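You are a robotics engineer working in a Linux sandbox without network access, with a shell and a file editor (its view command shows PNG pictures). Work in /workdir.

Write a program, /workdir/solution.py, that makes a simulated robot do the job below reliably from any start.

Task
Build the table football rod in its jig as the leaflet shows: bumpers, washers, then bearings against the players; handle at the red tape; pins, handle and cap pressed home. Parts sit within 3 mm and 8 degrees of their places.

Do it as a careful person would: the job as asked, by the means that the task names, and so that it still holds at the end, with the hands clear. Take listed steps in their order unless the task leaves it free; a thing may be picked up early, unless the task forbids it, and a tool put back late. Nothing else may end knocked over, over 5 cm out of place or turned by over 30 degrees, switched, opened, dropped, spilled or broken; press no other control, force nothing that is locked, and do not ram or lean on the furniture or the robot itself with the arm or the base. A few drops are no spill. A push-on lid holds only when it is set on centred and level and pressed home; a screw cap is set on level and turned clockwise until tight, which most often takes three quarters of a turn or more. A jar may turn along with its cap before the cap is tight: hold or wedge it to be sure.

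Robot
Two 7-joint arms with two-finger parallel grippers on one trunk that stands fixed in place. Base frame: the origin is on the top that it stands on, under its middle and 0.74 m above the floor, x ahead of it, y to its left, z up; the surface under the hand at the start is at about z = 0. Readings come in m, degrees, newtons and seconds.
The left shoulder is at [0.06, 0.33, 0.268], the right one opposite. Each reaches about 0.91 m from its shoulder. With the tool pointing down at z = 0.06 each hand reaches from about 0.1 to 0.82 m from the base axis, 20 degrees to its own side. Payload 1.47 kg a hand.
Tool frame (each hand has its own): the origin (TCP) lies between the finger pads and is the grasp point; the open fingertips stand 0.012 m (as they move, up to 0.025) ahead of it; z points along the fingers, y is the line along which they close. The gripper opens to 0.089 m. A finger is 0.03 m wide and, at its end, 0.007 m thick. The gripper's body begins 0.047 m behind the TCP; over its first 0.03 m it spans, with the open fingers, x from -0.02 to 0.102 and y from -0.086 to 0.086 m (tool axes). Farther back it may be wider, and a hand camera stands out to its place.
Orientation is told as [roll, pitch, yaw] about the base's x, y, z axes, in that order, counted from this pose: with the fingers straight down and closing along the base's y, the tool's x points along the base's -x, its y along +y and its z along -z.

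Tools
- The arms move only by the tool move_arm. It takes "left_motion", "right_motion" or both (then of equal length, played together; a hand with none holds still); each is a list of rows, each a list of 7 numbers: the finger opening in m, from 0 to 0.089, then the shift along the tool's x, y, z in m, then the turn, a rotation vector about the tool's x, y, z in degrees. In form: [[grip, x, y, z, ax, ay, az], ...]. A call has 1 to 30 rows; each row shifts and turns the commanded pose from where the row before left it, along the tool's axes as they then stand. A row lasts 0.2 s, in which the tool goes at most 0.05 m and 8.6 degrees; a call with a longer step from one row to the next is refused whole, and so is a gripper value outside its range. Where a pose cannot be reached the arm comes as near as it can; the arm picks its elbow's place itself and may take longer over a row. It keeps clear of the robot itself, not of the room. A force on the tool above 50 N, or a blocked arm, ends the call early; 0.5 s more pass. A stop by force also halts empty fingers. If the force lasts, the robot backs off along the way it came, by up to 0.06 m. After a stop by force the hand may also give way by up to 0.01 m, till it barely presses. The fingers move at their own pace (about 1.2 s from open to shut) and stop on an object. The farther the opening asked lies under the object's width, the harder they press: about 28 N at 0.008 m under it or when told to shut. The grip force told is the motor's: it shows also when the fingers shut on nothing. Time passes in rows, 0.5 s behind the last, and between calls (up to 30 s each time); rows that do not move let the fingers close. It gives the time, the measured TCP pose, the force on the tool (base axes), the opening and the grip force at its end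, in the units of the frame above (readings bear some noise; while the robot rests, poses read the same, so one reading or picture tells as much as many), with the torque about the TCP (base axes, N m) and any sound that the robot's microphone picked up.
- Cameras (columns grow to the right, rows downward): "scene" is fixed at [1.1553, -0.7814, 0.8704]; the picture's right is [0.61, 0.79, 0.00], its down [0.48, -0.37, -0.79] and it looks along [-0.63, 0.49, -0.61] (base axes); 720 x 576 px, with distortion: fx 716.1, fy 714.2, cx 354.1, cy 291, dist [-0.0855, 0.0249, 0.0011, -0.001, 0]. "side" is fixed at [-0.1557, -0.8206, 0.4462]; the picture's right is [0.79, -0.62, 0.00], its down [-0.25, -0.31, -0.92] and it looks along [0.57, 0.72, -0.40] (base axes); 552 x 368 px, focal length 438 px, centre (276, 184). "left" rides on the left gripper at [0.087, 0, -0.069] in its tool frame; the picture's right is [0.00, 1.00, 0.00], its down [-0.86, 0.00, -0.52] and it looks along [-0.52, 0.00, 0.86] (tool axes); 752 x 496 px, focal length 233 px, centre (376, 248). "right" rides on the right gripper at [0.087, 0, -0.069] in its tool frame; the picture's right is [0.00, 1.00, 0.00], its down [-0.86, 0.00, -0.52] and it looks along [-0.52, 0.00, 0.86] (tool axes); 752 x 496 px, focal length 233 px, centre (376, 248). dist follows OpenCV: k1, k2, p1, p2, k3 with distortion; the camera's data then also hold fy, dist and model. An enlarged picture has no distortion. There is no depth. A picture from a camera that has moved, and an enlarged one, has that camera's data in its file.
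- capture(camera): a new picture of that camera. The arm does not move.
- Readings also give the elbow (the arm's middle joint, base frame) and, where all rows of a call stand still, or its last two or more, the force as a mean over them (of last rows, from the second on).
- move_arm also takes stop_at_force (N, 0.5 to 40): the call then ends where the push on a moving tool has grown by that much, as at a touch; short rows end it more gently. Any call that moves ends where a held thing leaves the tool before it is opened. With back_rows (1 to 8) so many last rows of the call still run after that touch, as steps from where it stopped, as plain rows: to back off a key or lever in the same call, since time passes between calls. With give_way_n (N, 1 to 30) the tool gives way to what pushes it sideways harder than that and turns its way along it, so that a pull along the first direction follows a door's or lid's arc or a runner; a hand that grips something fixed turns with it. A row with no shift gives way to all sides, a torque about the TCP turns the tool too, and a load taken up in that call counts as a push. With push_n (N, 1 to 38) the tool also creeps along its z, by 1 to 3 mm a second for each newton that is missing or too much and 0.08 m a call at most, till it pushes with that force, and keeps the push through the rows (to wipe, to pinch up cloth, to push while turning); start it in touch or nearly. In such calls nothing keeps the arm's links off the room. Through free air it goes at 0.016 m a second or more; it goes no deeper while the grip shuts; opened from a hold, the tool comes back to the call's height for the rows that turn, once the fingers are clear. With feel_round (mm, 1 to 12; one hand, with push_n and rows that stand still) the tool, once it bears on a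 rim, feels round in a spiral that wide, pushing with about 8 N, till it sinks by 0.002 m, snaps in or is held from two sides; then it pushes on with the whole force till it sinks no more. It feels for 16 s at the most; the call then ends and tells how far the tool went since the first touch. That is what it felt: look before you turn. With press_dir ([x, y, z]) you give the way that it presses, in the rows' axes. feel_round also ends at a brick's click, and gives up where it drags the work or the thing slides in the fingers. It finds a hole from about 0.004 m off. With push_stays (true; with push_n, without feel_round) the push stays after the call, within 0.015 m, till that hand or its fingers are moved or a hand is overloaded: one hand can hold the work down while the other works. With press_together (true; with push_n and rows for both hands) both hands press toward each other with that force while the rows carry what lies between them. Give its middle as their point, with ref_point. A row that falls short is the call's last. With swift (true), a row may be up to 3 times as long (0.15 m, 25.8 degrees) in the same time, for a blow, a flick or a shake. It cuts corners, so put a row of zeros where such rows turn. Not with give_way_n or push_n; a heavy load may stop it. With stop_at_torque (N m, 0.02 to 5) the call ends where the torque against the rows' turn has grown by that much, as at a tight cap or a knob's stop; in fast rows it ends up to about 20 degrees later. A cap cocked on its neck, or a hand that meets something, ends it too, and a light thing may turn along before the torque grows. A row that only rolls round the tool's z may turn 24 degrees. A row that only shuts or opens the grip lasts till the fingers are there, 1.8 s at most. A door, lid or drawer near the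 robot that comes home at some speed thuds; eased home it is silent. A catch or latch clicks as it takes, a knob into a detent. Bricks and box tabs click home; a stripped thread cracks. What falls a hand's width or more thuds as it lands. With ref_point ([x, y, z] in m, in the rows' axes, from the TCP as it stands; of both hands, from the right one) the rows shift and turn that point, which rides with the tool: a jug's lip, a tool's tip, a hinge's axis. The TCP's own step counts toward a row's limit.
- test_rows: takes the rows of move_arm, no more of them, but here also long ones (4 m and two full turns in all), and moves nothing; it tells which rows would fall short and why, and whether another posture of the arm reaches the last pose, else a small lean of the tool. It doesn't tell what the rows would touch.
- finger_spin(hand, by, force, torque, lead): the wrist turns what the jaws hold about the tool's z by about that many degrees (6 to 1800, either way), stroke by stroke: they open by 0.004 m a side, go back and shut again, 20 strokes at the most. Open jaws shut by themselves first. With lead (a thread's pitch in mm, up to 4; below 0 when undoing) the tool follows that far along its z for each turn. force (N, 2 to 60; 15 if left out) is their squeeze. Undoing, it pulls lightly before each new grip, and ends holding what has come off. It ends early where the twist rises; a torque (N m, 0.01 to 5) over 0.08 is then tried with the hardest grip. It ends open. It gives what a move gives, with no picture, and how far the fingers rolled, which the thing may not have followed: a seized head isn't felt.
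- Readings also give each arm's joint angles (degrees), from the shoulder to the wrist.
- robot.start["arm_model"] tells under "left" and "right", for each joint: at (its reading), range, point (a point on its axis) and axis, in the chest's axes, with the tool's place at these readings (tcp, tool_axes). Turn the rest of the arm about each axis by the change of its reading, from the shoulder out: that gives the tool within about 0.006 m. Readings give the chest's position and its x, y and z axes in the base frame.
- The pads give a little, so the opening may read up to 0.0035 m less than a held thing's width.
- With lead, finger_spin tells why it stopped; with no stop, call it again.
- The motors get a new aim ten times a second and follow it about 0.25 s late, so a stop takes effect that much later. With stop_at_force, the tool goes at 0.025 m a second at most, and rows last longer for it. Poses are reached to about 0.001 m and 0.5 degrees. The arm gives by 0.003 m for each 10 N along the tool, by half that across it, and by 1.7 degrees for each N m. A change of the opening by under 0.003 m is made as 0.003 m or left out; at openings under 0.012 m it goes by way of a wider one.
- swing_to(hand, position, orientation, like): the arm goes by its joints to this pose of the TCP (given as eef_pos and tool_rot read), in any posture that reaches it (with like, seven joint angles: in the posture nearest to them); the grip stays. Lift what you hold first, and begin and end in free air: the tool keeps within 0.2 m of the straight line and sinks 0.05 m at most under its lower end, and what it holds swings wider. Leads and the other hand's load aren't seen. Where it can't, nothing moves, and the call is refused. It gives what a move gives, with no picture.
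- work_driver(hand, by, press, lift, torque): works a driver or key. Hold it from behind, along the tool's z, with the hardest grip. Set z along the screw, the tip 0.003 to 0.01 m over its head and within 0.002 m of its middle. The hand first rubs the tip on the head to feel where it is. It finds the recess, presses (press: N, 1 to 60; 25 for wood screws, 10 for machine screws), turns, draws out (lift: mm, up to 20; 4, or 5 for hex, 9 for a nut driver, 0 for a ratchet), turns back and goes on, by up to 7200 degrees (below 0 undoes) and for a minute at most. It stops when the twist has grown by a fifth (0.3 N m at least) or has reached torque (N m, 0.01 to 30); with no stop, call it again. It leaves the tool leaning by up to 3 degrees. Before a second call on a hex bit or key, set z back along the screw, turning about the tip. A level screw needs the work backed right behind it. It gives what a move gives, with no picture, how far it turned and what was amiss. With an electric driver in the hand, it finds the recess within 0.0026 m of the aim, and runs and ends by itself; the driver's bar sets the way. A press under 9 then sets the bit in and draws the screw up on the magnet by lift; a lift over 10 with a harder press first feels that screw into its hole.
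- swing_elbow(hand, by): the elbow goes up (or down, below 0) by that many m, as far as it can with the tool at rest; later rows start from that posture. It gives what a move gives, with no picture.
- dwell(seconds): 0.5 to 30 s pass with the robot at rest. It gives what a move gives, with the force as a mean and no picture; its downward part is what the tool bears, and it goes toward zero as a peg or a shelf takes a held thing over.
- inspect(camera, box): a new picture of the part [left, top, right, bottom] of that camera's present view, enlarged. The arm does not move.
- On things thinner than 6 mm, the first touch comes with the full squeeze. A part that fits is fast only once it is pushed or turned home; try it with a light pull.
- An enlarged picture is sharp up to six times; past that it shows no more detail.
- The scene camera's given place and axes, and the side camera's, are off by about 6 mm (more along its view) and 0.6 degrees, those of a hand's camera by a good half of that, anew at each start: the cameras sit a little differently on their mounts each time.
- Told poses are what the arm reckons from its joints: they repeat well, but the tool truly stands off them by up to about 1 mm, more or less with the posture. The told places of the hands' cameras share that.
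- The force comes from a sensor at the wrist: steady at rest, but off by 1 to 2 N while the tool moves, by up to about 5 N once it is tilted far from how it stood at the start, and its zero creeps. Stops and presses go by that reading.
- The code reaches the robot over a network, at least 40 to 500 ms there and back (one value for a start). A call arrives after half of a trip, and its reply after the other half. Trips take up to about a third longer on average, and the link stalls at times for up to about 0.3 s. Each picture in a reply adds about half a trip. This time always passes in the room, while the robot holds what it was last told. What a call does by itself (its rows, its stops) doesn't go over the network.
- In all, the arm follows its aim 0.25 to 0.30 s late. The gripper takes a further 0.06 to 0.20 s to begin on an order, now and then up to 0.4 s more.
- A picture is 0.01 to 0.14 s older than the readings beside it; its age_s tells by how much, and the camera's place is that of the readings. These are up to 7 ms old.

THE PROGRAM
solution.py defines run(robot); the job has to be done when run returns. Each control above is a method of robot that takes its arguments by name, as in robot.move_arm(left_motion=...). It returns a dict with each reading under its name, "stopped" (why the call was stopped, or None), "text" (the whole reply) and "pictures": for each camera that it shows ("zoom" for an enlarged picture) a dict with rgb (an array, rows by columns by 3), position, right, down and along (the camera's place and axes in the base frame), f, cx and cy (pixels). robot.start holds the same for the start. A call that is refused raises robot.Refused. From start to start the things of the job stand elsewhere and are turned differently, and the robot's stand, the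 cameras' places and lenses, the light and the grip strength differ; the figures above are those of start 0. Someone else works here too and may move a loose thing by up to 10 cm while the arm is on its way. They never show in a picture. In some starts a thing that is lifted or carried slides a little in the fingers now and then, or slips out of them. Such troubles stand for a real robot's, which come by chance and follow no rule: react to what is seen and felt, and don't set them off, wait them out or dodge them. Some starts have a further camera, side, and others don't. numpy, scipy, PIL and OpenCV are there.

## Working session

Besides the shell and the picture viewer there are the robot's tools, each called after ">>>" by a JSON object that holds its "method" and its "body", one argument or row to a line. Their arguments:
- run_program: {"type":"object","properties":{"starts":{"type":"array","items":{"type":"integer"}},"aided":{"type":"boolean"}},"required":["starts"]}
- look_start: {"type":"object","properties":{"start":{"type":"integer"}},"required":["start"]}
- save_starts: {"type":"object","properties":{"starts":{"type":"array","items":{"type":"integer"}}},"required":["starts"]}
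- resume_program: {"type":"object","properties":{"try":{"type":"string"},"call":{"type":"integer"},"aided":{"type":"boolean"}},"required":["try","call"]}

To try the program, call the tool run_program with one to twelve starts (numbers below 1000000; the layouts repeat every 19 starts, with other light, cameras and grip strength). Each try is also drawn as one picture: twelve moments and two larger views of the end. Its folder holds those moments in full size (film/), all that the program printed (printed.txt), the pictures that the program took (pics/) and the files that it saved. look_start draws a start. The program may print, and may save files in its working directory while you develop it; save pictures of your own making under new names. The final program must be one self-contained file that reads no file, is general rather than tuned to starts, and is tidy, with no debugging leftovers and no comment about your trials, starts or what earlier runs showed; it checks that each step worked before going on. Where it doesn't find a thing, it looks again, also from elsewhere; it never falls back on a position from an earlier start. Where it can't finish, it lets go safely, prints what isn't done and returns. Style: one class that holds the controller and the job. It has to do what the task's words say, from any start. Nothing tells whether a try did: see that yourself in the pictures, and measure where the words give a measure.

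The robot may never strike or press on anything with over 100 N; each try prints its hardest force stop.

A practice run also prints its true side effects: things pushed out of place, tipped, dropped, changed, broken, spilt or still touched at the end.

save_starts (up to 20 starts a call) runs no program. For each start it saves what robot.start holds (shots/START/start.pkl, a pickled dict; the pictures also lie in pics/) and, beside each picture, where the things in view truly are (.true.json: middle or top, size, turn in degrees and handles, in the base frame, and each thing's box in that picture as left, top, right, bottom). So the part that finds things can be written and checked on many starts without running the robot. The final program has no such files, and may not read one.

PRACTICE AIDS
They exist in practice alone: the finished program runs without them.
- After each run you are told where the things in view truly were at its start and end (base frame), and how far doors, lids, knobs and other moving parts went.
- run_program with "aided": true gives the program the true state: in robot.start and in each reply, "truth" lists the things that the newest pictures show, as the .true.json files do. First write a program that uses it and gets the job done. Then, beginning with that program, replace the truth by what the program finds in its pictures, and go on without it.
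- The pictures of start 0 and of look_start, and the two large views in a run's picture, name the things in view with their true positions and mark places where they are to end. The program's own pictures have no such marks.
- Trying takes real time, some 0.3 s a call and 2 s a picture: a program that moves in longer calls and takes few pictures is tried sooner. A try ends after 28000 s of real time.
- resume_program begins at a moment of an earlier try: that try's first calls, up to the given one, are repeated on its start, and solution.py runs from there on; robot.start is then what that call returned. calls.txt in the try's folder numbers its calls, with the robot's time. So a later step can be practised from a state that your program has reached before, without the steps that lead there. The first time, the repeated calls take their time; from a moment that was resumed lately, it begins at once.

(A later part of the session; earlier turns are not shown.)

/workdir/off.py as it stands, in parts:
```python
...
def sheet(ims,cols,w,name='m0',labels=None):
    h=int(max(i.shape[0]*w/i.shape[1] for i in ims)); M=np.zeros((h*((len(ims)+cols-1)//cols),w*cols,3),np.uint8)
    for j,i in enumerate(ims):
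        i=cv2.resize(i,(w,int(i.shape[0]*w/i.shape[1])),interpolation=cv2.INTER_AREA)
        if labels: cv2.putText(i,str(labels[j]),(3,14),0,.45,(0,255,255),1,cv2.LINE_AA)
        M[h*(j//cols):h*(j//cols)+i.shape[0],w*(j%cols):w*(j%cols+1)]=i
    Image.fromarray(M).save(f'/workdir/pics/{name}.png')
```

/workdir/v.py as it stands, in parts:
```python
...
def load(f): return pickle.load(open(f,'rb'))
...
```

```bash
cd /workdir && cat src/e_handling.py src/f_job.py
```

```text
    # ------------------------------------------------------------------ taking and setting down

    def all_of(self, kind):
        return [thing for thing in self.things if thing.kind == kind]

    def grasps(self, thing):
        """Ways to hold a thing: the tool's pose in its frame, its width there, and a demerit.

        Those that are not exact serve only to carry the thing to a better place."""
        ways = []
        lying = frame(spot(thing.pose), turn(Z, heading(axis(thing.pose, 0))))
        for yaw, width, height, depth, floor, pitches, demerit, exact in GRIPS[thing.kind]:
            middle = placed(thing.pose, Z * height * MM)
            for side in (0.0, 180.0):
                for pitch in pitches:
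                    axes = lying[:3, :3] @ attitude(yaw + side, pitch)
                    corner = 0.011 * abs(np.sin(np.radians(pitch)))
                    sunk = min(depth * MM, (middle[2] - floor * MM - corner) / np.cos(np.radians(pitch)))
                    pose = frame(middle - axes[:, 2] * (tip_reach(width * MM) - sunk), axes)
                    ways.append(SimpleNamespace(pose=inverse(thing.pose) @ pose, width=width * MM, exact=exact,
                                                demerit=demerit + abs(pitch - pitches[0]) / 150))
        return ways

    def marks(self, thing, ways, poses, gap, skip=()):
        """Marks for holding a thing at some poses, by hand, pose and way to hold it."""
        marks = np.zeros((len(HANDS), len(poses), len(ways)))
        for width in {way.width for way in ways}:
            chosen = [index for index, way in enumerate(ways) if way.width == width]
            tools = (np.asarray(poses)[:, None] @ np.array([ways[index].pose for index in chosen])).reshape(-1, 4, 4)
            for row, hand in enumerate(HANDS):
                low = self.rate(hand, tools, width + gap, (thing, *skip))
                high = (self.postures(hand, shifted(tools, Z * HOVER))[1] - 3.0) / 10.0
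                marks[row][:, chosen] = np.minimum(low, high).reshape(len(poses), -1)
        return marks - [way.demerit for way in ways] * (marks > 0) * marks

    def relay_poses(self, thing):
        """Poses on open table, within both arms' reach, at which a thing can be put down."""
        ground = np.stack(np.meshgrid(np.arange(0.14, 0.23, 0.02), np.arange(-0.1, 0.101, 0.02), [0.012]), -1)
        ground = ground.reshape(-1, 3) + self.chest * [1, 1, 0]
        free = self.clearance(ground[:, None], 0.0, (thing,), enough=0.08)
        place = ground[np.argmax(free - 0.05 * np.abs(ground[:, 1]))]
        place[2] = REST_HEIGHT[thing.kind] * MM
        upright = turn(Z, -heading(axis(thing.pose, 0))) @ thing.pose[:3, :3]
        return frame(place, turn(Z, np.arange(0.0, 360.0, 30.0)) @ upright)

    def plan(self, thing, goals, skip=()):
        """Picks a hand, a way to hold the thing and a goal; or a place on the way, if none suits."""
        ways = self.grasps(thing)
        exact = np.array([way.exact for way in ways])
        here = self.marks(thing, ways, [thing.pose], 0.008)
        there = np.full((len(HANDS), len(goals), len(ways)), -1.0)
        there[:, :, exact] = self.marks(thing, [way for way in ways if way.exact], goals, 0.004, skip)
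        there -= np.array([abs(axis(goal, 2)[2] - axis(goals[0], 2)[2]) for goal in goals])[:, None] * 0.3
        both = np.minimum(here, there) + 0.1 * (here + there) * (np.minimum(here, there) > 0)
        direct = True
        if both.max() < 0.45:
            relays = self.relay_poses(thing)
            between = self.marks(thing, ways, relays, 0.012)
            onward = np.minimum(between, there.max(1, keepdims=True)).max((0, 2))
            staged = np.minimum(np.minimum(here, between), onward[:, None]) + 0.1 * (here + between + onward[:, None])
            if staged.max() > both.max() + 0.35 or both.max() <= 0:
                both, goals, direct = staged, relays, False
        row, goal, way = np.unravel_index(np.argmax(both), both.shape)
        return SimpleNamespace(hand=HANDS[row], way=ways[way], goal=goals[goal], direct=direct, mark=both.max())

    def pick(self, hand, thing, way):
        """Takes a thing and lifts it. Returns False if it has to be planned anew."""
        self.park(OTHER[hand])
        planned = thing.pose
        tool = thing.pose @ way.pose
        angles = self.postures(hand, tool[None])[0]
        gaps = (0.024, 0.018, 0.012, 0.008, 0.005)
        gap = next((gap for gap in gaps if self.arm_clearance(hand, angles, way.width + gap, (thing,))[0] > 0.003), gaps[-1])
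        self.set_grip(hand, way.width + gap)
        self.travel(hand, shifted(tool, Z * HOVER))
        if not self.look_at(hand, thing):
            return False
        if np.linalg.norm(spot(thing.pose) - spot(planned)) > 0.012 or angle_between(thing.pose, planned) > 15:
            return False
        tool = thing.pose @ way.pose
        self.settle(hand, shifted(tool, Z * 0.03))
        self.shift(hand, -Z * 0.03, step=0.005, rest=1, stop_at_force=6.0)
        if spot(self.pose(hand))[2] > spot(tool)[2] + 0.003:
            self.move(hand, shifted(tool, Z * HOVER))
            return False
        self.settle(hand, tool)
        self.set_grip(hand, way.width - SQUEEZE.get(thing.kind, 0.008))
        self.held[hand] = thing, inverse(thing.pose) @ self.pose(hand)
        self.shift(hand, Z * 0.012, step=0.006)
        self.shift(hand, Z * (HOVER - 0.012), step=0.02, rest=1)
        if abs(self.width(hand) - way.width) > 0.005:
            self.move(hand, shifted(tool, Z * 0.001), step=0.005, stop_at_force=4.0)
            self.release(hand, way.width + gap)
            return False
        return True

    def release(self, hand, opening, away=Z * HOVER):
        """Opens the fingers and takes the hand away."""
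        if self.held[hand]:
            thing, grasp = self.held[hand]
            thing.pose = self.pose(hand) @ inverse(grasp)
        self.held[hand] = None
        self.set_grip(hand, opening)
        self.shift(hand, unit(away) * 0.015, step=0.008)
        self.shift(hand, away - unit(away) * 0.015)

    def carry(self, hand, pose):
        """Brings the held thing to a pose in free air."""
        return self.travel(hand, pose @ self.held[hand][1])

    def lower(self, hand, goal, force=3.0):
        """Lowers the held thing onto its place. Returns how far above it the thing stays."""
        tool = goal @ self.held[hand][1]
        self.settle(hand, shifted(tool, Z * 0.012))
        self.shift(hand, -Z * 0.015, step=0.002, rest=1, stop_at_force=force)
        return spot(self.pose(hand))[2] - spot(tool)[2]

    def fetch(self, thing, goals, skip=()):
        """Gets the thing into a hand that can bring it to one of the goals."""
        for _ in range(8):
            plan = self.plan(thing, goals, skip)
            print(thing.kind, plan.hand, plan.direct, round(plan.mark, 2))
            if plan.mark <= 0:
                break
            if not self.pick(plan.hand, thing, plan.way):
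                continue
            self.look_in_hand(plan.hand)
            if plan.direct:
                return plan.hand, plan.goal
            self.carry(plan.hand, shifted(plan.goal, Z * HOVER))
            self.lower(plan.hand, plan.goal, 2.0)
            self.release(plan.hand, plan.way.width + 0.012)
        raise RuntimeError(f"could not take the {thing.kind}")

    # ------------------------------------------------------------------ the steps of the leaflet

    def station(self, index, z):
        """The pose over one of the jig's three pockets, index -1, 0 or 1."""
        return self.all_of("jig")[0].pose @ frame([0.0, index * PITCH, z])

    def fit_player(self, player, index):
        hand, goal = self.fetch(player, [self.station(index, 0.030)])
        self.carry(hand, shifted(goal, Z * HOVER))
        if self.lower(hand, goal) > 0.002:
            self.play({hand: self.still(hand, 2)}, push_n=6.0, feel_round=4.0)
        self.release(hand, 0.052)

    def rod_grasps(self, rod, goal):
        """A grasp for each hand that suits the rod's place and its goal."""
        options = {}
        for hand in HANDS:
            ways = []
            for along in np.arange(0.06, 0.39, 0.015):
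                for side in (0.0, 180.0):
                    for roll in (0.0, -20.0, 20.0):
                        axes = attitude(side, 0.0, roll)
                        pose = frame(X * SIDE[hand] * along - axes[:, 2] * (tip_reach(0.015) - 0.007), axes)
                        outward = (pose[:3, 0] @ X) * SIDE[hand] > 0
                        ways.append(SimpleNamespace(pose=pose, width=0.015, along=along,
                                                    demerit=abs(roll) / 150 + abs(along - 0.24) + 0.15 * (not outward)))
            marks = self.marks(rod, ways, [rod.pose, goal], 0.014)[HANDS.index(hand)].min(0)
            options[hand] = sorted(zip(marks, ways), key=lambda option: -option[0])
        pairs = [(min(left[0], right[0]) + 0.1 * (left[0] + right[0]), left[1], right[1])
                 for left in options["left"] for right in options["right"] if left[1].along + right[1].along > 0.3]
        return dict(zip(HANDS, max(pairs, key=lambda pair: pair[0])[1:]))

    def shift_both(self, offset, step=0.02, rest=0, **options):
        return self.play({hand: self.rows(hand, [shifted(self.aim[hand], offset)], step) + self.still(hand, rest)
                          for hand in HANDS}, **options)

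    def grip_both(self, opening):
        self.opening = {hand: opening for hand in HANDS}
        self.play({hand: self.still(hand) for hand in HANDS})

    def lay_rod(self):
        rod = self.all_of("rod")[0]
        goal = self.station(0, 0.046) @ frame(axes=turn(Z, 90.0))
        ways = self.rod_grasps(rod, goal)
        for hand in HANDS:
            self.park(hand)
        self.grip_both(0.029)
        for hand in HANDS:
            self.travel(hand, shifted(rod.pose @ ways[hand].pose, Z * HOVER))
        for hand in HANDS:
            self.settle(hand, shifted(rod.pose @ ways[hand].pose, Z * 0.02))
            self.shift(hand, -Z * 0.02, step=0.005, stop_at_force=6.0)
            self.settle(hand, rod.pose @ ways[hand].pose)
        self.grip_both(0.007)
        self.shift_both(Z * 0.058, step=0.01)
        self.shift_both((spot(goal) - spot(rod.pose)) * [1, 1, 0], step=0.015)
        self.shift_both(Z * (spot(goal)[2] + 0.008 - spot(rod.pose)[2] - 0.058), step=0.01, rest=2)
        self.shift_both(-Z * 0.010, step=0.001, rest=1, stop_at_force=3.0)
        self.grip_both(0.029)
        self.shift_both(Z * HOVER)
        rod.pose = goal

    def fit_chest(self, chest, index):
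        hand, goal = self.fetch(chest, [self.station(index, 0.046)], self.all_of("rod") + self.all_of("player"))
        self.carry(hand, shifted(goal, Z * HOVER))
        print("chest", self.lower(hand, goal))
        self.release(hand, 0.04)

    def fit_pin(self, pin, index):
        hole = spot(self.station(index, 0.060))
        upright = turn(Z, np.arange(0.0, 360.0, 15.0)) @ turn(Y, 90.0)
        hand, goal = self.fetch(pin, frame(hole + Z * 0.028, upright))
        goal = shifted(goal, -Z * 0.006)
        self.carry(hand, shifted(goal, Z * 0.04))
        self.settle(hand, shifted(goal, Z * 0.014) @ self.held[hand][1])
        self.keep(hand, "pin_over", hole + Z * 0.01, 0.07)
        self.shift(hand, -Z * 0.018, step=0.001, rest=1, stop_at_force=4.0)
        left = spot(self.pose(hand) @ inverse(self.held[hand][1]))[2] - spot(goal)[2]
        print("pin left", left)
        self.keep(hand, "pin_touch", hole + Z * 0.01, 0.07)
        if left > 0.002:
            down = (-Z @ self.aim[hand][:3, :3]).tolist()
            self.play({hand: self.still(hand, 2)}, push_n=4.0, feel_round=3.0, press_dir=down)
            print("pin left", spot(self.pose(hand) @ inverse(self.held[hand][1]))[2] - spot(goal)[2])
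            self.keep(hand, "pin_felt", hole + Z * 0.01, 0.07)
        self.release(hand, 0.026, -axis(self.aim[hand], 2) * 0.05)
        self.keep(hand, "pin_free", hole + Z * 0.01, 0.07)
        self.shift(hand, Z * 0.05)
        self.set_grip(hand, 0.0)
        tool = frame(hole + Z * (tip_reach(0.0) + 0.04), attitude(180.0))
        self.travel(hand, tool)
        self.settle(hand, tool)
        self.shift(hand, -Z * 0.036, step=0.002, stop_at_force=30.0)
        print("pressed to", spot(self.pose(hand))[2] - tip_reach(0.0))
        self.shift(hand, Z * 0.05, rest=1)
        self.keep(hand, "pin_home", hole + Z * 0.01, 0.07)

    def fit_ring(self, ring, end, seat):
        rod = self.all_of("rod")[0]
        half = max(span[1, 0] for _, _, span in DRAWINGS[ring.kind])
        inward = -axis(rod.pose, 0) * end
        facing = turn(Z, 90.0 + 90.0 * end) @ turn(X, np.array([0.0, -20.0, 20.0]))
        hand, goal = self.fetch(ring, rod.pose @ frame(X * end * (0.440 + half + 0.004), facing), [rod])
        self.carry(hand, shifted(goal, Z * HOVER))
        self.settle(hand, goal @ self.held[hand][1])
        self.keep(hand, "ring_at", spot(goal), 0.09)
        gone = lambda: (spot(self.pose(hand) @ inverse(self.held[hand][1])) - spot(goal)) @ inward
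        self.shift(hand, inward * 0.016, step=0.001, stop_at_force=4.0)
        print(ring.kind, "in", gone())
        if gone() < 0.008:
            self.play({hand: self.still(hand, 2)}, push_n=4.0, feel_round=3.0, press_dir=(inward @ self.aim[hand][:3, :3]).tolist())
            print("felt", gone())
        self.keep(hand, "ring_on", spot(goal), 0.09)
        way = 0.440 + 0.004 - seat
        while gone() < way - 0.002:
            ok = self.shift(hand, inward * min(0.05, way + 0.002 - gone()), step=0.005, rest=1, stop_at_force=30.0 if ring.kind in ("cap", "handle") else 12.0)
            print(round(gone(), 4), self.force(hand), end="; ")
            if not ok:
                break
        print()
        self.keep(hand, "ring_end", spot(self.pose(hand) @ inverse(self.held[hand][1])), 0.09)
        self.release(hand, self.width(hand) + 0.014)
        self.keep(hand, "ring_free", spot(ring.pose), 0.12)
```

```bash
cd /workdir && cat dev.py dev_a.py dev_r.py off.py t3.py t4.py tr.py lg.sh build.sh mont.py
```

```text
import pickle, os, sys, time, traceback
np.set_printoptions(precision=4,suppress=True,linewidth=160)
class Proxy:
    def __init__(s,robot,start):
        s.r=robot; s.start=start; s.f=open('log.txt','a'); s.n=0; s.Refused=robot.Refused; s.truth={}; s.pics=[]
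    def log(s,*a): print(*a,file=s.f,flush=True)
    def __getattr__(s,name):
        fn=getattr(s.r,name)
        def call(**k):
            s.n+=1
            try: r=fn(**k)
            except s.r.Refused as e:
                s.log(s.n,name,'REFUSED',e); raise
            if 'truth' in r: s.truth=r['truth']
            who='<'.join(f.name for f in traceback.extract_stack()[-2:-7:-1] if f.name not in('run','<module>'))
            if name=='inspect': s.log(s.n,'inspect',k['camera'],who); return r
            if 'time' not in r: return r
            hs=[h for h in HANDS if k.get('hand')==h or h+'_motion' in k] or HANDS
            opt={a:b for a,b in k.items() if a not in('left_motion','right_motion','hand','position','orientation','like')}
            s.log(s.n,'%.0fs'%r['time'],who,opt or '',*['%s p%s r%s F%s w%.1f/%.0f'%(h[0].upper(),np.round(np.array(r[h+'_eef_pos'])*1e3,1).tolist(),r[h+'_tool_rot'],r[h+'_contact_force'],r[h+'_grip_width']*1e3,r[h+'_grasp_force']) for h in hs],
                  ('q%s'%np.round(r[hs[0]+'_joint angles']).astype(int).tolist() if name=='swing_to' else ''), 'STOP '+str(r['stopped'])[:150] if r['stopped'] else '',
                  ' | '.join(l[:260] for l in r['text'].split('\n') if not l.startswith(('left_','right_','chest','time')) and l.strip() and 'joints allow' not in l and not r['stopped']))
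            return r
        return call
def dump(b,name):
    d={k:v for k,v in b.__dict__.items() if k!='robot'}
    pickle.dump((b.robot.start,d,b.robot.n),open(name+'.pkl','wb')); b.robot.log('CHECKPOINT',name,b.robot.n)
def restore(cls,robot,path):
    start,d,n=pickle.load(open(path,'rb')); b=cls.__new__(cls); b.__dict__.update(d); b.robot=Proxy(robot,start); b.robot.n=n; return b
NAMES={'football player':'player','player chest':'chest','push pin':'pin','rod bumper':'bumper','rod washer':'washer','rod bearing':'bearing','end cap':'cap','player rod':'rod'}
def from_truth(t):
    k=NAMES[t['name']]; c=np.array(t['centre'])
    if k=='player':
        R=turn(Z,t['yaw']+90); return k,frame(c*[1,1,0]+R[:,0]*.014,R)
    if k=='chest': return k,frame(c*[1,1,0],turn(Z,t['yaw']+90))
    if k=='pin':
        R=turn(Z,t['yaw']+180)@turn(Y,8); p=c-R[:,0]*.014; p[2]=.0062; return k,frame(p,R)
    return k,frame(c,turn(Z,-90 if k=='cap' else 90))
class Dev(RodBuilder):
    def setup(s):
        import json,glob
        T={}
        for f in glob.glob('/workdir/shots/0/pics/*.true.json'):
            for t in json.load(open(f))['things']: T[(t['name'],tuple(t['centre']))]=t
        for t in T.values():
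            if t['name'] in NAMES:
                k,p=from_truth(t); s.things.append(SimpleNamespace(kind=k,pose=p))
        c=-.07
        for k,p in (('jig',[.31,c,0]),('tray',[.439,c-.317,0]),('pin block',[.41,c-.065,0]),('rest',[.188,c-.292,0]),('rest',[.188,c+.292,0])):
            s.things.append(SimpleNamespace(kind=k,pose=frame(p)))
        s.things.append(SimpleNamespace(kind='handle',pose=frame([.405,c-.399,.021],turn(Z,90))))
        R=turn(Y,29.3); s.walls.append((frame(np.array([.592,c+.012,.132])+R[:,0]*.05,R),np.array([.05,.208,.152])))
    def keep(s,hand,name,point,span=.12):
        v=s.snap(hand,point,span); s.count=getattr(s,'count',0)+1
        pickle.dump((v,s.robot.truth,s.pose(hand),s.width(hand)),open('v%02d_%s.pkl'%(s.count,name),'wb')); cv2.imwrite('v%02d_%s.png'%(s.count,name),v.rgb[...,::-1])
        s.robot.log('  pic',s.count,name,[(t['name'],t['centre'],t['yaw'],t['tilt']) for t in s.robot.truth if np.linalg.norm(np.array(t['centre'])-point)<.03])
    def look_at(s,hand,thing):
        s.keep(hand,'at_'+thing.kind,spot(thing.pose))
        for span in (0,1):
            if span: s.shift(hand,Z*.1); s.snap(hand,spot(thing.pose),1)
            c=[from_truth(t)[1] for t in s.robot.truth if NAMES.get(t['name'])==thing.kind]
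            c=[p for p in c if not any(o is not thing and o.kind==thing.kind and np.linalg.norm(spot(o.pose)-spot(p))<.01 for o in s.things)]
            if c:
                p=min(c,key=lambda p:np.linalg.norm(spot(p)-spot(thing.pose)))
                if np.linalg.norm(spot(p)-spot(thing.pose))<(.12 if span else .03):
                    if thing.kind in('player','chest','pin'): thing.pose=p
                    else: thing.pose=frame(spot(p),thing.pose[:3,:3])
                    return not span
            if thing.kind in('handle',): return True
        return True
    def look_in_hand(s,hand):
        t,g=s.held[hand]; s.keep(hand,'in_'+t.kind,spot(s.pose(hand)@inverse(g)),.09)
def run(robot):
    b=restore(Dev,robot,'/workdir/runs/015_start0/chests.pkl')
    b.fit_ring(b.all_of('bumper')[0],-1,.190)
    b.fit_ring(b.all_of('washer')[0],-1,.212)
    b.fit_ring(b.all_of('bearing')[0],-1,.217)
    dump(b,'right')
    b.fit_ring(b.all_of('bumper')[1],1,.190)
    b.fit_ring(b.all_of('washer')[1],1,.212)
    b.fit_ring(b.all_of('bearing')[1],1,.217)
    dump(b,'rings')
# offline: a builder on a saved start
import glob,pickle,time,sys
for _f in sorted(glob.glob('/workdir/src/[a-y]_*.py')): _src=globals().get('_src','')+open(_f).read()
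exec(compile(_src,'/workdir/solution.py','exec'))
np.set_printoptions(precision=4,suppress=True,linewidth=160)
def builder(s=0): return RodBuilder(SimpleNamespace(start=pickle.load(open(f'/workdir/shots/{s}/start.pkl','rb'))))
def ckpt(path,cls=None):
    start,d,n=pickle.load(open(path,'rb')); cls=cls or RodBuilder; b=cls.__new__(cls); b.__dict__.update(d); b.robot=SimpleNamespace(start=start); return b
from PIL import Image
def overlay(view,items,size=None,crop=None):
    im=np.clip(view.smooth,0,255).astype(np.uint8).copy(); k=2; im=cv2.resize(im,None,fx=k,fy=k,interpolation=cv2.INTER_CUBIC); allp=[]
    for it in items:
        kind,pose=it[:2]; e=outline(view,kind,pose,it[2] if len(it)>2 else ())
        if not len(e.points): continue
        p=(project(view,placed(pose,e.points))+.5)*k-.5; allp.append(p)
        for q in p: cv2.circle(im,tuple(np.round(q*8).astype(int)),12,(0,255,0),-1,cv2.LINE_AA,3)
    if crop and allp:
        p=np.concatenate(allp); c=(p.min(0)+p.max(0))/2; r=(p.max(0)-p.min(0)).max()*crop/2+10
        im=cv2.warpAffine(im,np.array([[200/r,0,200-c[0]*200/r],[0,200/r,200-c[1]*200/r]]),(400,400),flags=cv2.INTER_AREA)
    return im
def sheet(ims,cols,w,name='m0',labels=None):
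    h=int(max(i.shape[0]*w/i.shape[1] for i in ims)); M=np.zeros((h*((len(ims)+cols-1)//cols),w*cols,3),np.uint8)
    for j,i in enumerate(ims):
        i=cv2.resize(i,(w,int(i.shape[0]*w/i.shape[1])),interpolation=cv2.INTER_AREA)
        if labels: cv2.putText(i,str(labels[j]),(3,14),0,.45,(0,255,255),1,cv2.LINE_AA)
        M[h*(j//cols):h*(j//cols)+i.shape[0],w*(j%cols):w*(j%cols+1)]=i
    Image.fromarray(M).save(f'/workdir/pics/{name}.png')
exec(open('/workdir/off.py').read())
import v as V
def old(name):
    p=V.L(f'/workdir/runs/007_start0/{name}.pkl'); return make_view(p,told_pose(p),[])
def tune(kind,sets,rounds=3):
    """sets: [(view,pose)] ; per-piece box adjust"""
    P=DRAWINGS[kind]
    for r in range(rounds):
        obs=[[] for _ in P]
        for v,pose in sets:
            e=outline(v,kind,pose)
            if not len(e.points): continue
            px,su=trace(v,e,pose,.002 if r==0 else .001)
            own=np.array([np.abs((e.points@p.planes[:,:3].T+p.planes[:,3]).max(1))+1e-7*np.prod(p.high-p.low)*1e6 for p in P]).argmin(0)
            for i in range(len(P)):
                k=own==i
                if k.any(): obs[i].append((v,pose,(e.points[k]-P[i].low)/(P[i].high-P[i].low),e.normals[k],e.scale[k],px[k],su[k]))
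        for i,p in enumerate(P):
            if not obs[i]: continue
            def res(x):
                lo=p.low+x[:3]*MM; hi=p.high+x[3:]*MM
                return np.concatenate([((project(v,placed(po,lo+u*(hi-lo)))-px)*n).sum(1)/s*su/MM for v,po,u,n,s,px,su in obs[i]]+[x*.4, [(x[2]-x[5])*(30 if not p.solid and p.high[2]-p.low[2]<.001 else 0)]])
            x=least_squares(res,np.zeros(6),loss='soft_l1',f_scale=.3).x
            lo=p.low+x[:3]*MM; hi=p.high+x[3:]*MM
            P[i]=piece(p.colour,(lo+(p.corners-p.low)/(p.high-p.low)*(hi-lo))/MM,p.solid)
    for p in P: print('  ',kind,p.colour,*['%.1f..%.1f'%(a*1e3,b*1e3) for a,b in zip(p.low,p.high)])
exec(open('/workdir/t3.py').read())
ims=[]
for kind,names,P,yaw in (('player',('pl_top','pl_side','pl_head'),[.404,.2685,0],0),('chest',('ch_top','ch_side','ch_side2'),[.409,-.06,0],-110),
   ('bearing',('tr_top','tr_side','tr_side2','tr_side3'),[.473,-.366,.0255],90),('washer',('tr_top','tr_top2','tr_side2','tr_side3'),[.473,-.318,.0205],90),('bumper',('tr_top','tr_top2','tr_side2','tr_side3'),[.473,-.27,.019],90),
   ('cap',('tr_top','tr_top2','tr_side','tr_side2','tr_side3'),[.473,-.439,.017],-90),('handle',('tr_top','tr_top2','tr_side','tr_side2','tr_side3'),[.405,-.471,.021],90)):
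    vs=[old(n) for n in names]
    p,q=fit(vs,kind,frame(P,turn(Z,yaw)),(5,5,.5,0,0,10)); print(kind,spot(p),heading(axis(p,0)),q)
    tune(kind,[(v,p) for v in vs])
    ims+=[overlay(v,[(kind,p)],crop=1.2) for v in vs if len(outline(v,kind,p).points)>20][:3]
sheet(ims,7,270)
import json,glob,numpy as np
def truth(s):
    T={}
    for f in glob.glob(f'/workdir/shots/{s}/pics/*.true.json'):
        for t in json.load(open(f))['things']: T[(t['name'],tuple(t['centre']))]=t
    return list(T.values())
#!/bin/bash
# lg.sh PATTERN [n] [dir]: grep newest run's log
d=${3:-$(ls -d /workdir/runs/* | tail -1)}; grep -E "$1" $d/log.txt | grep -v '<settle' | sed -e 's/play<//; s/move<//; s/shift<//' | cut -c1-${W:-230} | tail -${2:-30}
#!/bin/bash
# build.sh [dev files...]  -> solution.py
cd /workdir; cat src/[a-y]_*.py "$@" > solution.py; python3 -m py_compile solution.py
import sys
from PIL import Image, ImageDraw
def mont(files,out,cols=3,w=600,rot=False):
    ims=[Image.open(f).convert('RGB') for f in files]
    h=int(max(i.height*w/i.width for i in ims))
    M=Image.new('RGB',(w*cols,h*((len(ims)+cols-1)//cols)))
    for j,im in enumerate(ims):
        if rot: im=im.rotate(180)
        im=im.resize((w,int(im.height*w/im.width)),Image.LANCZOS)
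        ImageDraw.Draw(im).text((4,4),files[j].split('/')[-1],fill=(0,255,0))
        M.paste(im,(w*(j%cols),h*(j//cols)))
    M.save(out)
if __name__=='__main__':
    a=sys.argv
    mont(a[4:],'pics/'+a[1]+'.png',abs(int(a[2])),int(a[3]),int(a[2])<0)
```

View /workdir/start0/pics/000_scene.png

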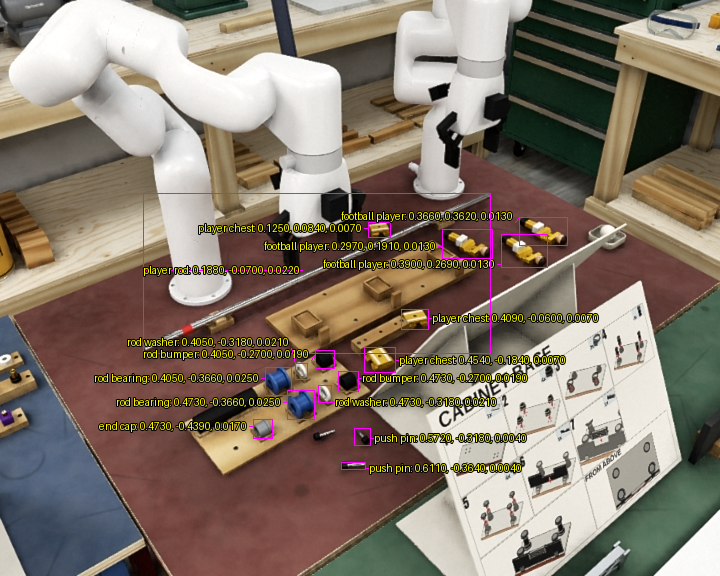

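```bash
cd /workdir && cat dev_collect.py v.py; ls runs; ls runs/010_start20 runs/007_start0 | head -120
```

```text
import pickle
def run(robot):
    b=RodBuilder(robot); out={'tiles':[],'cal':[],'close':[]}
    truth={}
    def note(t):
        for x in t: truth[(x['name'],tuple(x['centre']))]=x
    note(robot.start['truth'])
    for x,y,pitch in ((0.42,0.25,12),(0.28,0.18,0)):
        b.play({h:b.rows(h,[(np.array([x,SIDE[h]*y,0.30]),attitude(180,pitch))])+b.still(h,2) for h in HANDS})
        print(b.state['left_joint angles'],b.state['right_joint angles'],b.state['stopped'])
        for h in HANDS:
            for u in (0,226,452):
                v=b.enlarge(h,[u,0,u+300,300]); out['tiles'].append((h,v['raw']))
    print(v['rgb'].shape)
    c=[t for t in truth.values() if t['name']=='player rod'][0]['centre'][1]
    park=lambda h: b.travel(h,[0.22,SIDE[h]*0.60,0.25],attitude(180))
    for h in HANDS:
        park(OTHER[h])
        for dy,yaw,slant,d in ((0,180,0,.22),(0.085,90,25,.2),(-0.085,90,-10,.2),(-0.085,270,25,.2),(0.085,270,-10,.2),(0,180,30,.27)):
            P=np.array([.298,c+dy,.012])
            ok=b.travel(h,*b.viewpoint(h,P,d,yaw,slant))
            out['cal'].append((h,b.snap(h,P,0.22 if dy==0 else 0.15)['raw']))
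            print(h,ok,np.round(b.state[h+'_joint angles']))
    h='right'
    for t in sorted(truth.values(),key=lambda t:t['centre'][1]):
        if t['name'] in('football player','player chest','push pin'):
            P=np.array(t['centre'])
            if P[1]>0.02 and h=='right': park('right'); h='left'
            yaw=heading(P-b.shoulder[h])+180
            if P[0]>0.45: yaw=-60 if P[1]>c else 60
            if P[0]<0.2: yaw=180
            ok=b.travel(h,*b.viewpoint(h,P,0.24,yaw,15 if P[0]<0.2 else 0))
            out['close'].append((h,t,b.snap(h,P,0.2)['raw']))
            print(h,t['name'],P,ok,np.round(b.state[h+'_joint angles']))
    out['truth']=list(truth.values())
    pickle.dump(out,open('data.pkl','wb'))
import numpy as np, cv2, pickle
from scipy.spatial.transform import Rotation as Rot
def proj(p,P):
    d=np.asarray(P,float)-p['position']; z=d@p['along']
    return np.stack([p['cx']-.5+p['f']*(d@p['right'])/z, p['cy']-.5+p['f']*(d@p['down'])/z],-1)
def ray(p,uv):
    uv=np.asarray(uv,float)+.5
    return p['along']+((uv[...,0:1]-p['cx'])*p['right']+(uv[...,1:2]-p['cy'])*p['down'])/p['f']
def back(p,uv,z):
    r=ray(p,uv); return p['position']+r*((z-p['position'][2])/r[...,2:3])
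def load(f): return pickle.load(open(f,'rb'))
def fix(p,x):
    q=dict(p); A=np.stack([p['right'],p['down'],p['along']],1); u,s,vt=np.linalg.svd(A); A=u@vt
    q['position']=p['position']+A@x[:3]; A=A@Rot.from_rotvec(x[3:6]).as_matrix()
    q['right'],q['down'],q['along']=A.T
    if len(x)>6: q['f']=p['f']*(1+x[6])
    return q
def ortho(p,c,hx,hy,res):
    xs=np.arange(-hx,hx+res/2,res); ys=np.arange(-hy,hy+res/2,res)
    X,Y=np.meshgrid(c[0]+xs,c[1]+ys,indexing='ij')
    P=np.stack([X,Y,np.full_like(X,c[2])],-1); uv=proj(p,P).astype(np.float32)
    return cv2.remap(p['rgb'],uv[...,0],uv[...,1],cv2.INTER_LINEAR),P
def screw(p,c):
    uv=proj(p,c)
    if not(15<uv[0]<737 and 15<uv[1]<481): return None
    im,P=ortho(p,c,.012,.012,.0002); f=im.astype(float)
    s=(f[...,0]-f[...,2])/(f.sum(-1)+10); ok=f.sum(-1)>0
    m=((s<np.median(s[ok])*.45)&ok).astype(np.uint8)
    m=cv2.morphologyEx(m,cv2.MORPH_CLOSE,np.ones((9,9),np.uint8))
    n,l,st,ce=cv2.connectedComponentsWithStats(m)
    for i in range(1,n):
        a=st[i,4]*.04
        if 30<a<70 and abs(st[i,2]-st[i,3])<5: return proj(p,P[l==i].mean(0))
def L(f):
    p=load(f); return fix(p,np.load('cal0_%d.npy'%(p['hand']=='right')))
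def tri(*obs):
    A=np.zeros((3,3));b=np.zeros(3)
    for p,uv in obs:
        r=ray(p,uv);r/=np.linalg.norm(r);M=np.eye(3)-np.outer(r,r);A+=M;b+=M@p['position']
    X=np.linalg.solve(A,b)
    return np.round(X*1e3,1),round(max(np.linalg.norm(proj(p,X)-uv) for p,uv in obs),1)
002_start1
003_start0
004_start0
005_start0
006_start0
007_start0
008_start0
009_start0
010_start14
010_start20
010_start37
010_start4
012_start0
013_start0
014_start0
015_start0
016_start0
017_start0
018_start0
runs/007_start0:
calls.txt
ch_side.pkl
ch_side.png
ch_side2.pkl
ch_side2.png
ch_top.pkl
ch_top.png
film
film.png
pics
pins.pkl
pins.png
pk_side.pkl
pk_side.png
pk_side2.pkl
pk_side2.png
pk_top.pkl
pk_top.png
pl_head.pkl
pl_head.png
pl_side.pkl
pl_side.png
pl_top.pkl
pl_top.png
printed.txt
rest.pkl
rest.png
rod_end.pkl
rod_end.png
rod_mid.pkl
rod_mid.png
solution.py
tr_side.pkl
tr_side.png
tr_side2.pkl
tr_side2.png
tr_side3.pkl
tr_side3.png
tr_top.pkl
tr_top.png
tr_top2.pkl
tr_top2.png

runs/010_start20:
calls.txt
data.pkl
film
film.png
pics
printed.txt
solution.py
```

```bash
cd /workdir && cat > t5.py <<'E'
exec(open('/workdir/off.py').read())
D=pickle.load(open('runs/010_start20/data.pkl','rb'))
print(D['tiles'][0][1].keys())
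sheet([p['rgb'] for h,p in D['tiles']],3,600,labels=[h for h,p in D['tiles']])
E
python3 t5.py
```

```text
dict_keys(['position', 'right', 'down', 'along', 'f', 'cx', 'cy', 'age_s', 'rgb'])
```

View /workdir/pics/m0.png

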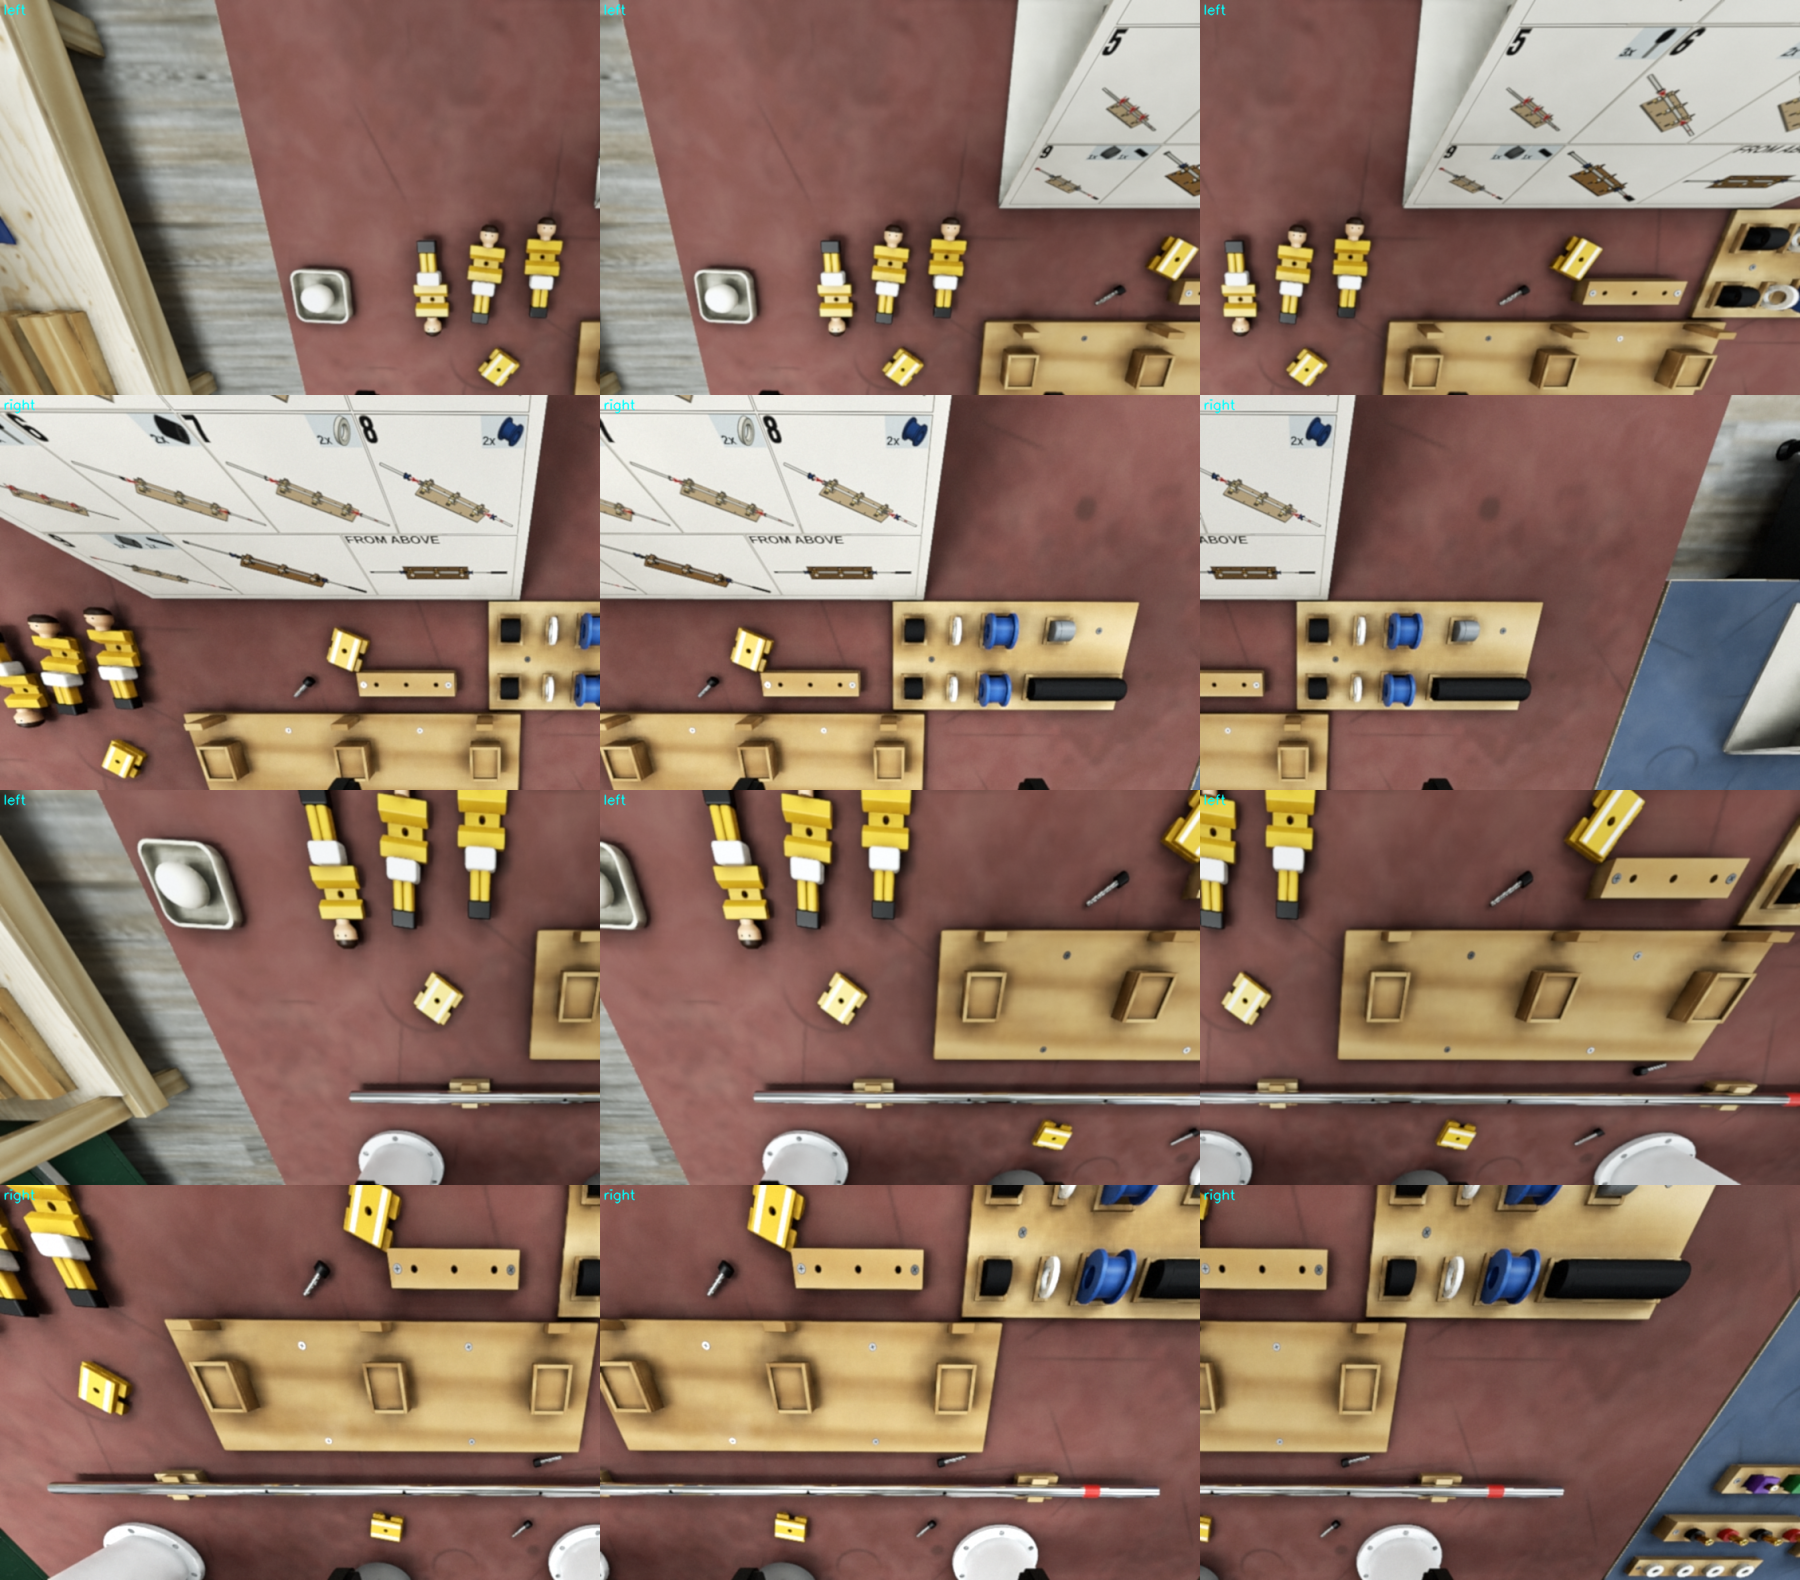

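```bash
cd /workdir && ls runs/017_start0/*.png runs/018_start0/*.png | xargs -n1 basename | tr '\n' ' '; python3 mont.py m0 3 620 runs/007_start0/{pins,rest,rod_end,rod_mid,pk_top,pk_side}.png
```

```text
film.png v20_at_pin.png v21_at_pin.png v22_at_pin.png v23_in_pin.png v24_at_pin.png v25_at_pin.png v26_in_pin.png v27_pin_over.png v28_pin_touch.png v29_pin_felt.png v30_pin_free.png v31_pin_home.png v32_at_pin.png v33_at_pin.png v34_at_pin.png v35_at_pin.png v36_at_pin.png v37_at_pin.png v38_at_pin.png v39_at_pin.png film.png v20_at_bumper.png v21_in_bumper.png v22_ring_at.png v23_ring_on.png v24_ring_end.png v25_ring_free.png v26_at_washer.png v27_in_washer.png v28_ring_at.png v29_ring_on.png v30_ring_end.png v31_ring_free.png v32_at_bearing.png v33_in_bearing.png v34_ring_at.png v35_ring_on.png v36_ring_end.png v37_ring_free.png v38_at_bumper.png v39_in_bumper.png v40_at_bumper.png v41_in_bumper.png v42_ring_at.png v43_ring_on.png v44_ring_end.png v45_ring_free.png v46_at_washer.png v47_in_washer.png v48_ring_at.png v49_ring_on.png v50_ring_end.png v51_ring_free.png v52_at_bearing.png v53_in_bearing.png v54_ring_at.png v55_ring_on.png v56_ring_end.png v57_ring_free.png 
```

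View /workdir/pics/m0.png

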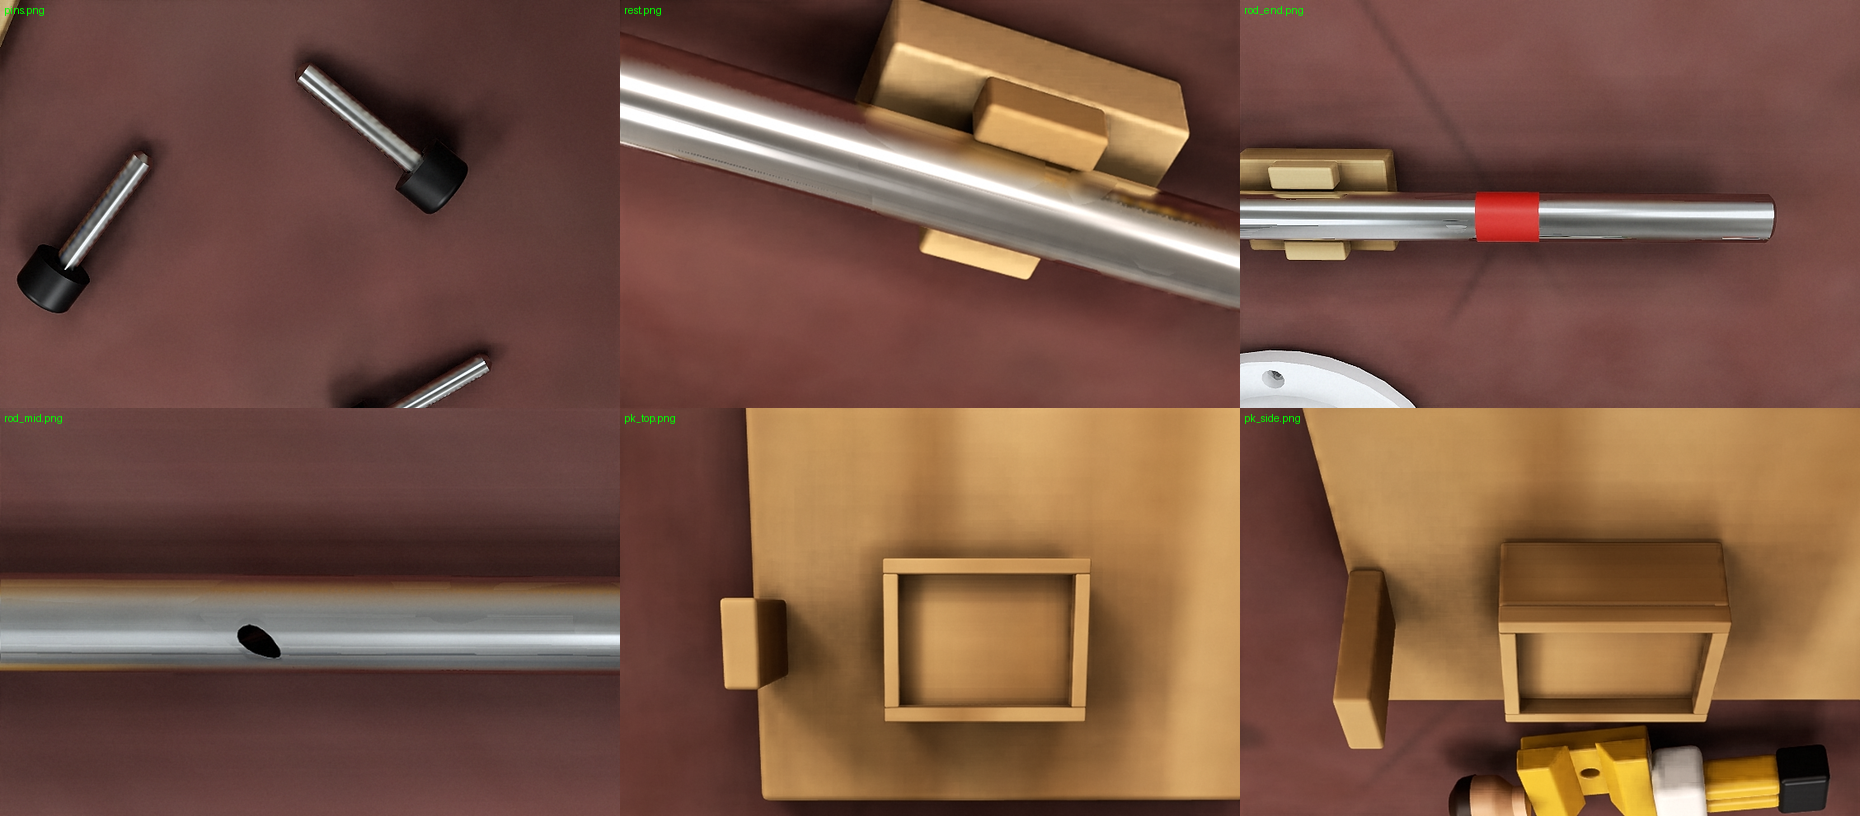

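```bash
cd /workdir && python3 mont.py m0 4 470 runs/017_start0/{v22_at_pin,v23_in_pin,v26_in_pin,v27_pin_over,v28_pin_touch,v30_pin_free}.png runs/018_start0/{v27_in_washer,v28_ring_at,v22_ring_at,v34_ring_at,v25_ring_free,v37_ring_free}.png
```

```text
(no output)
```

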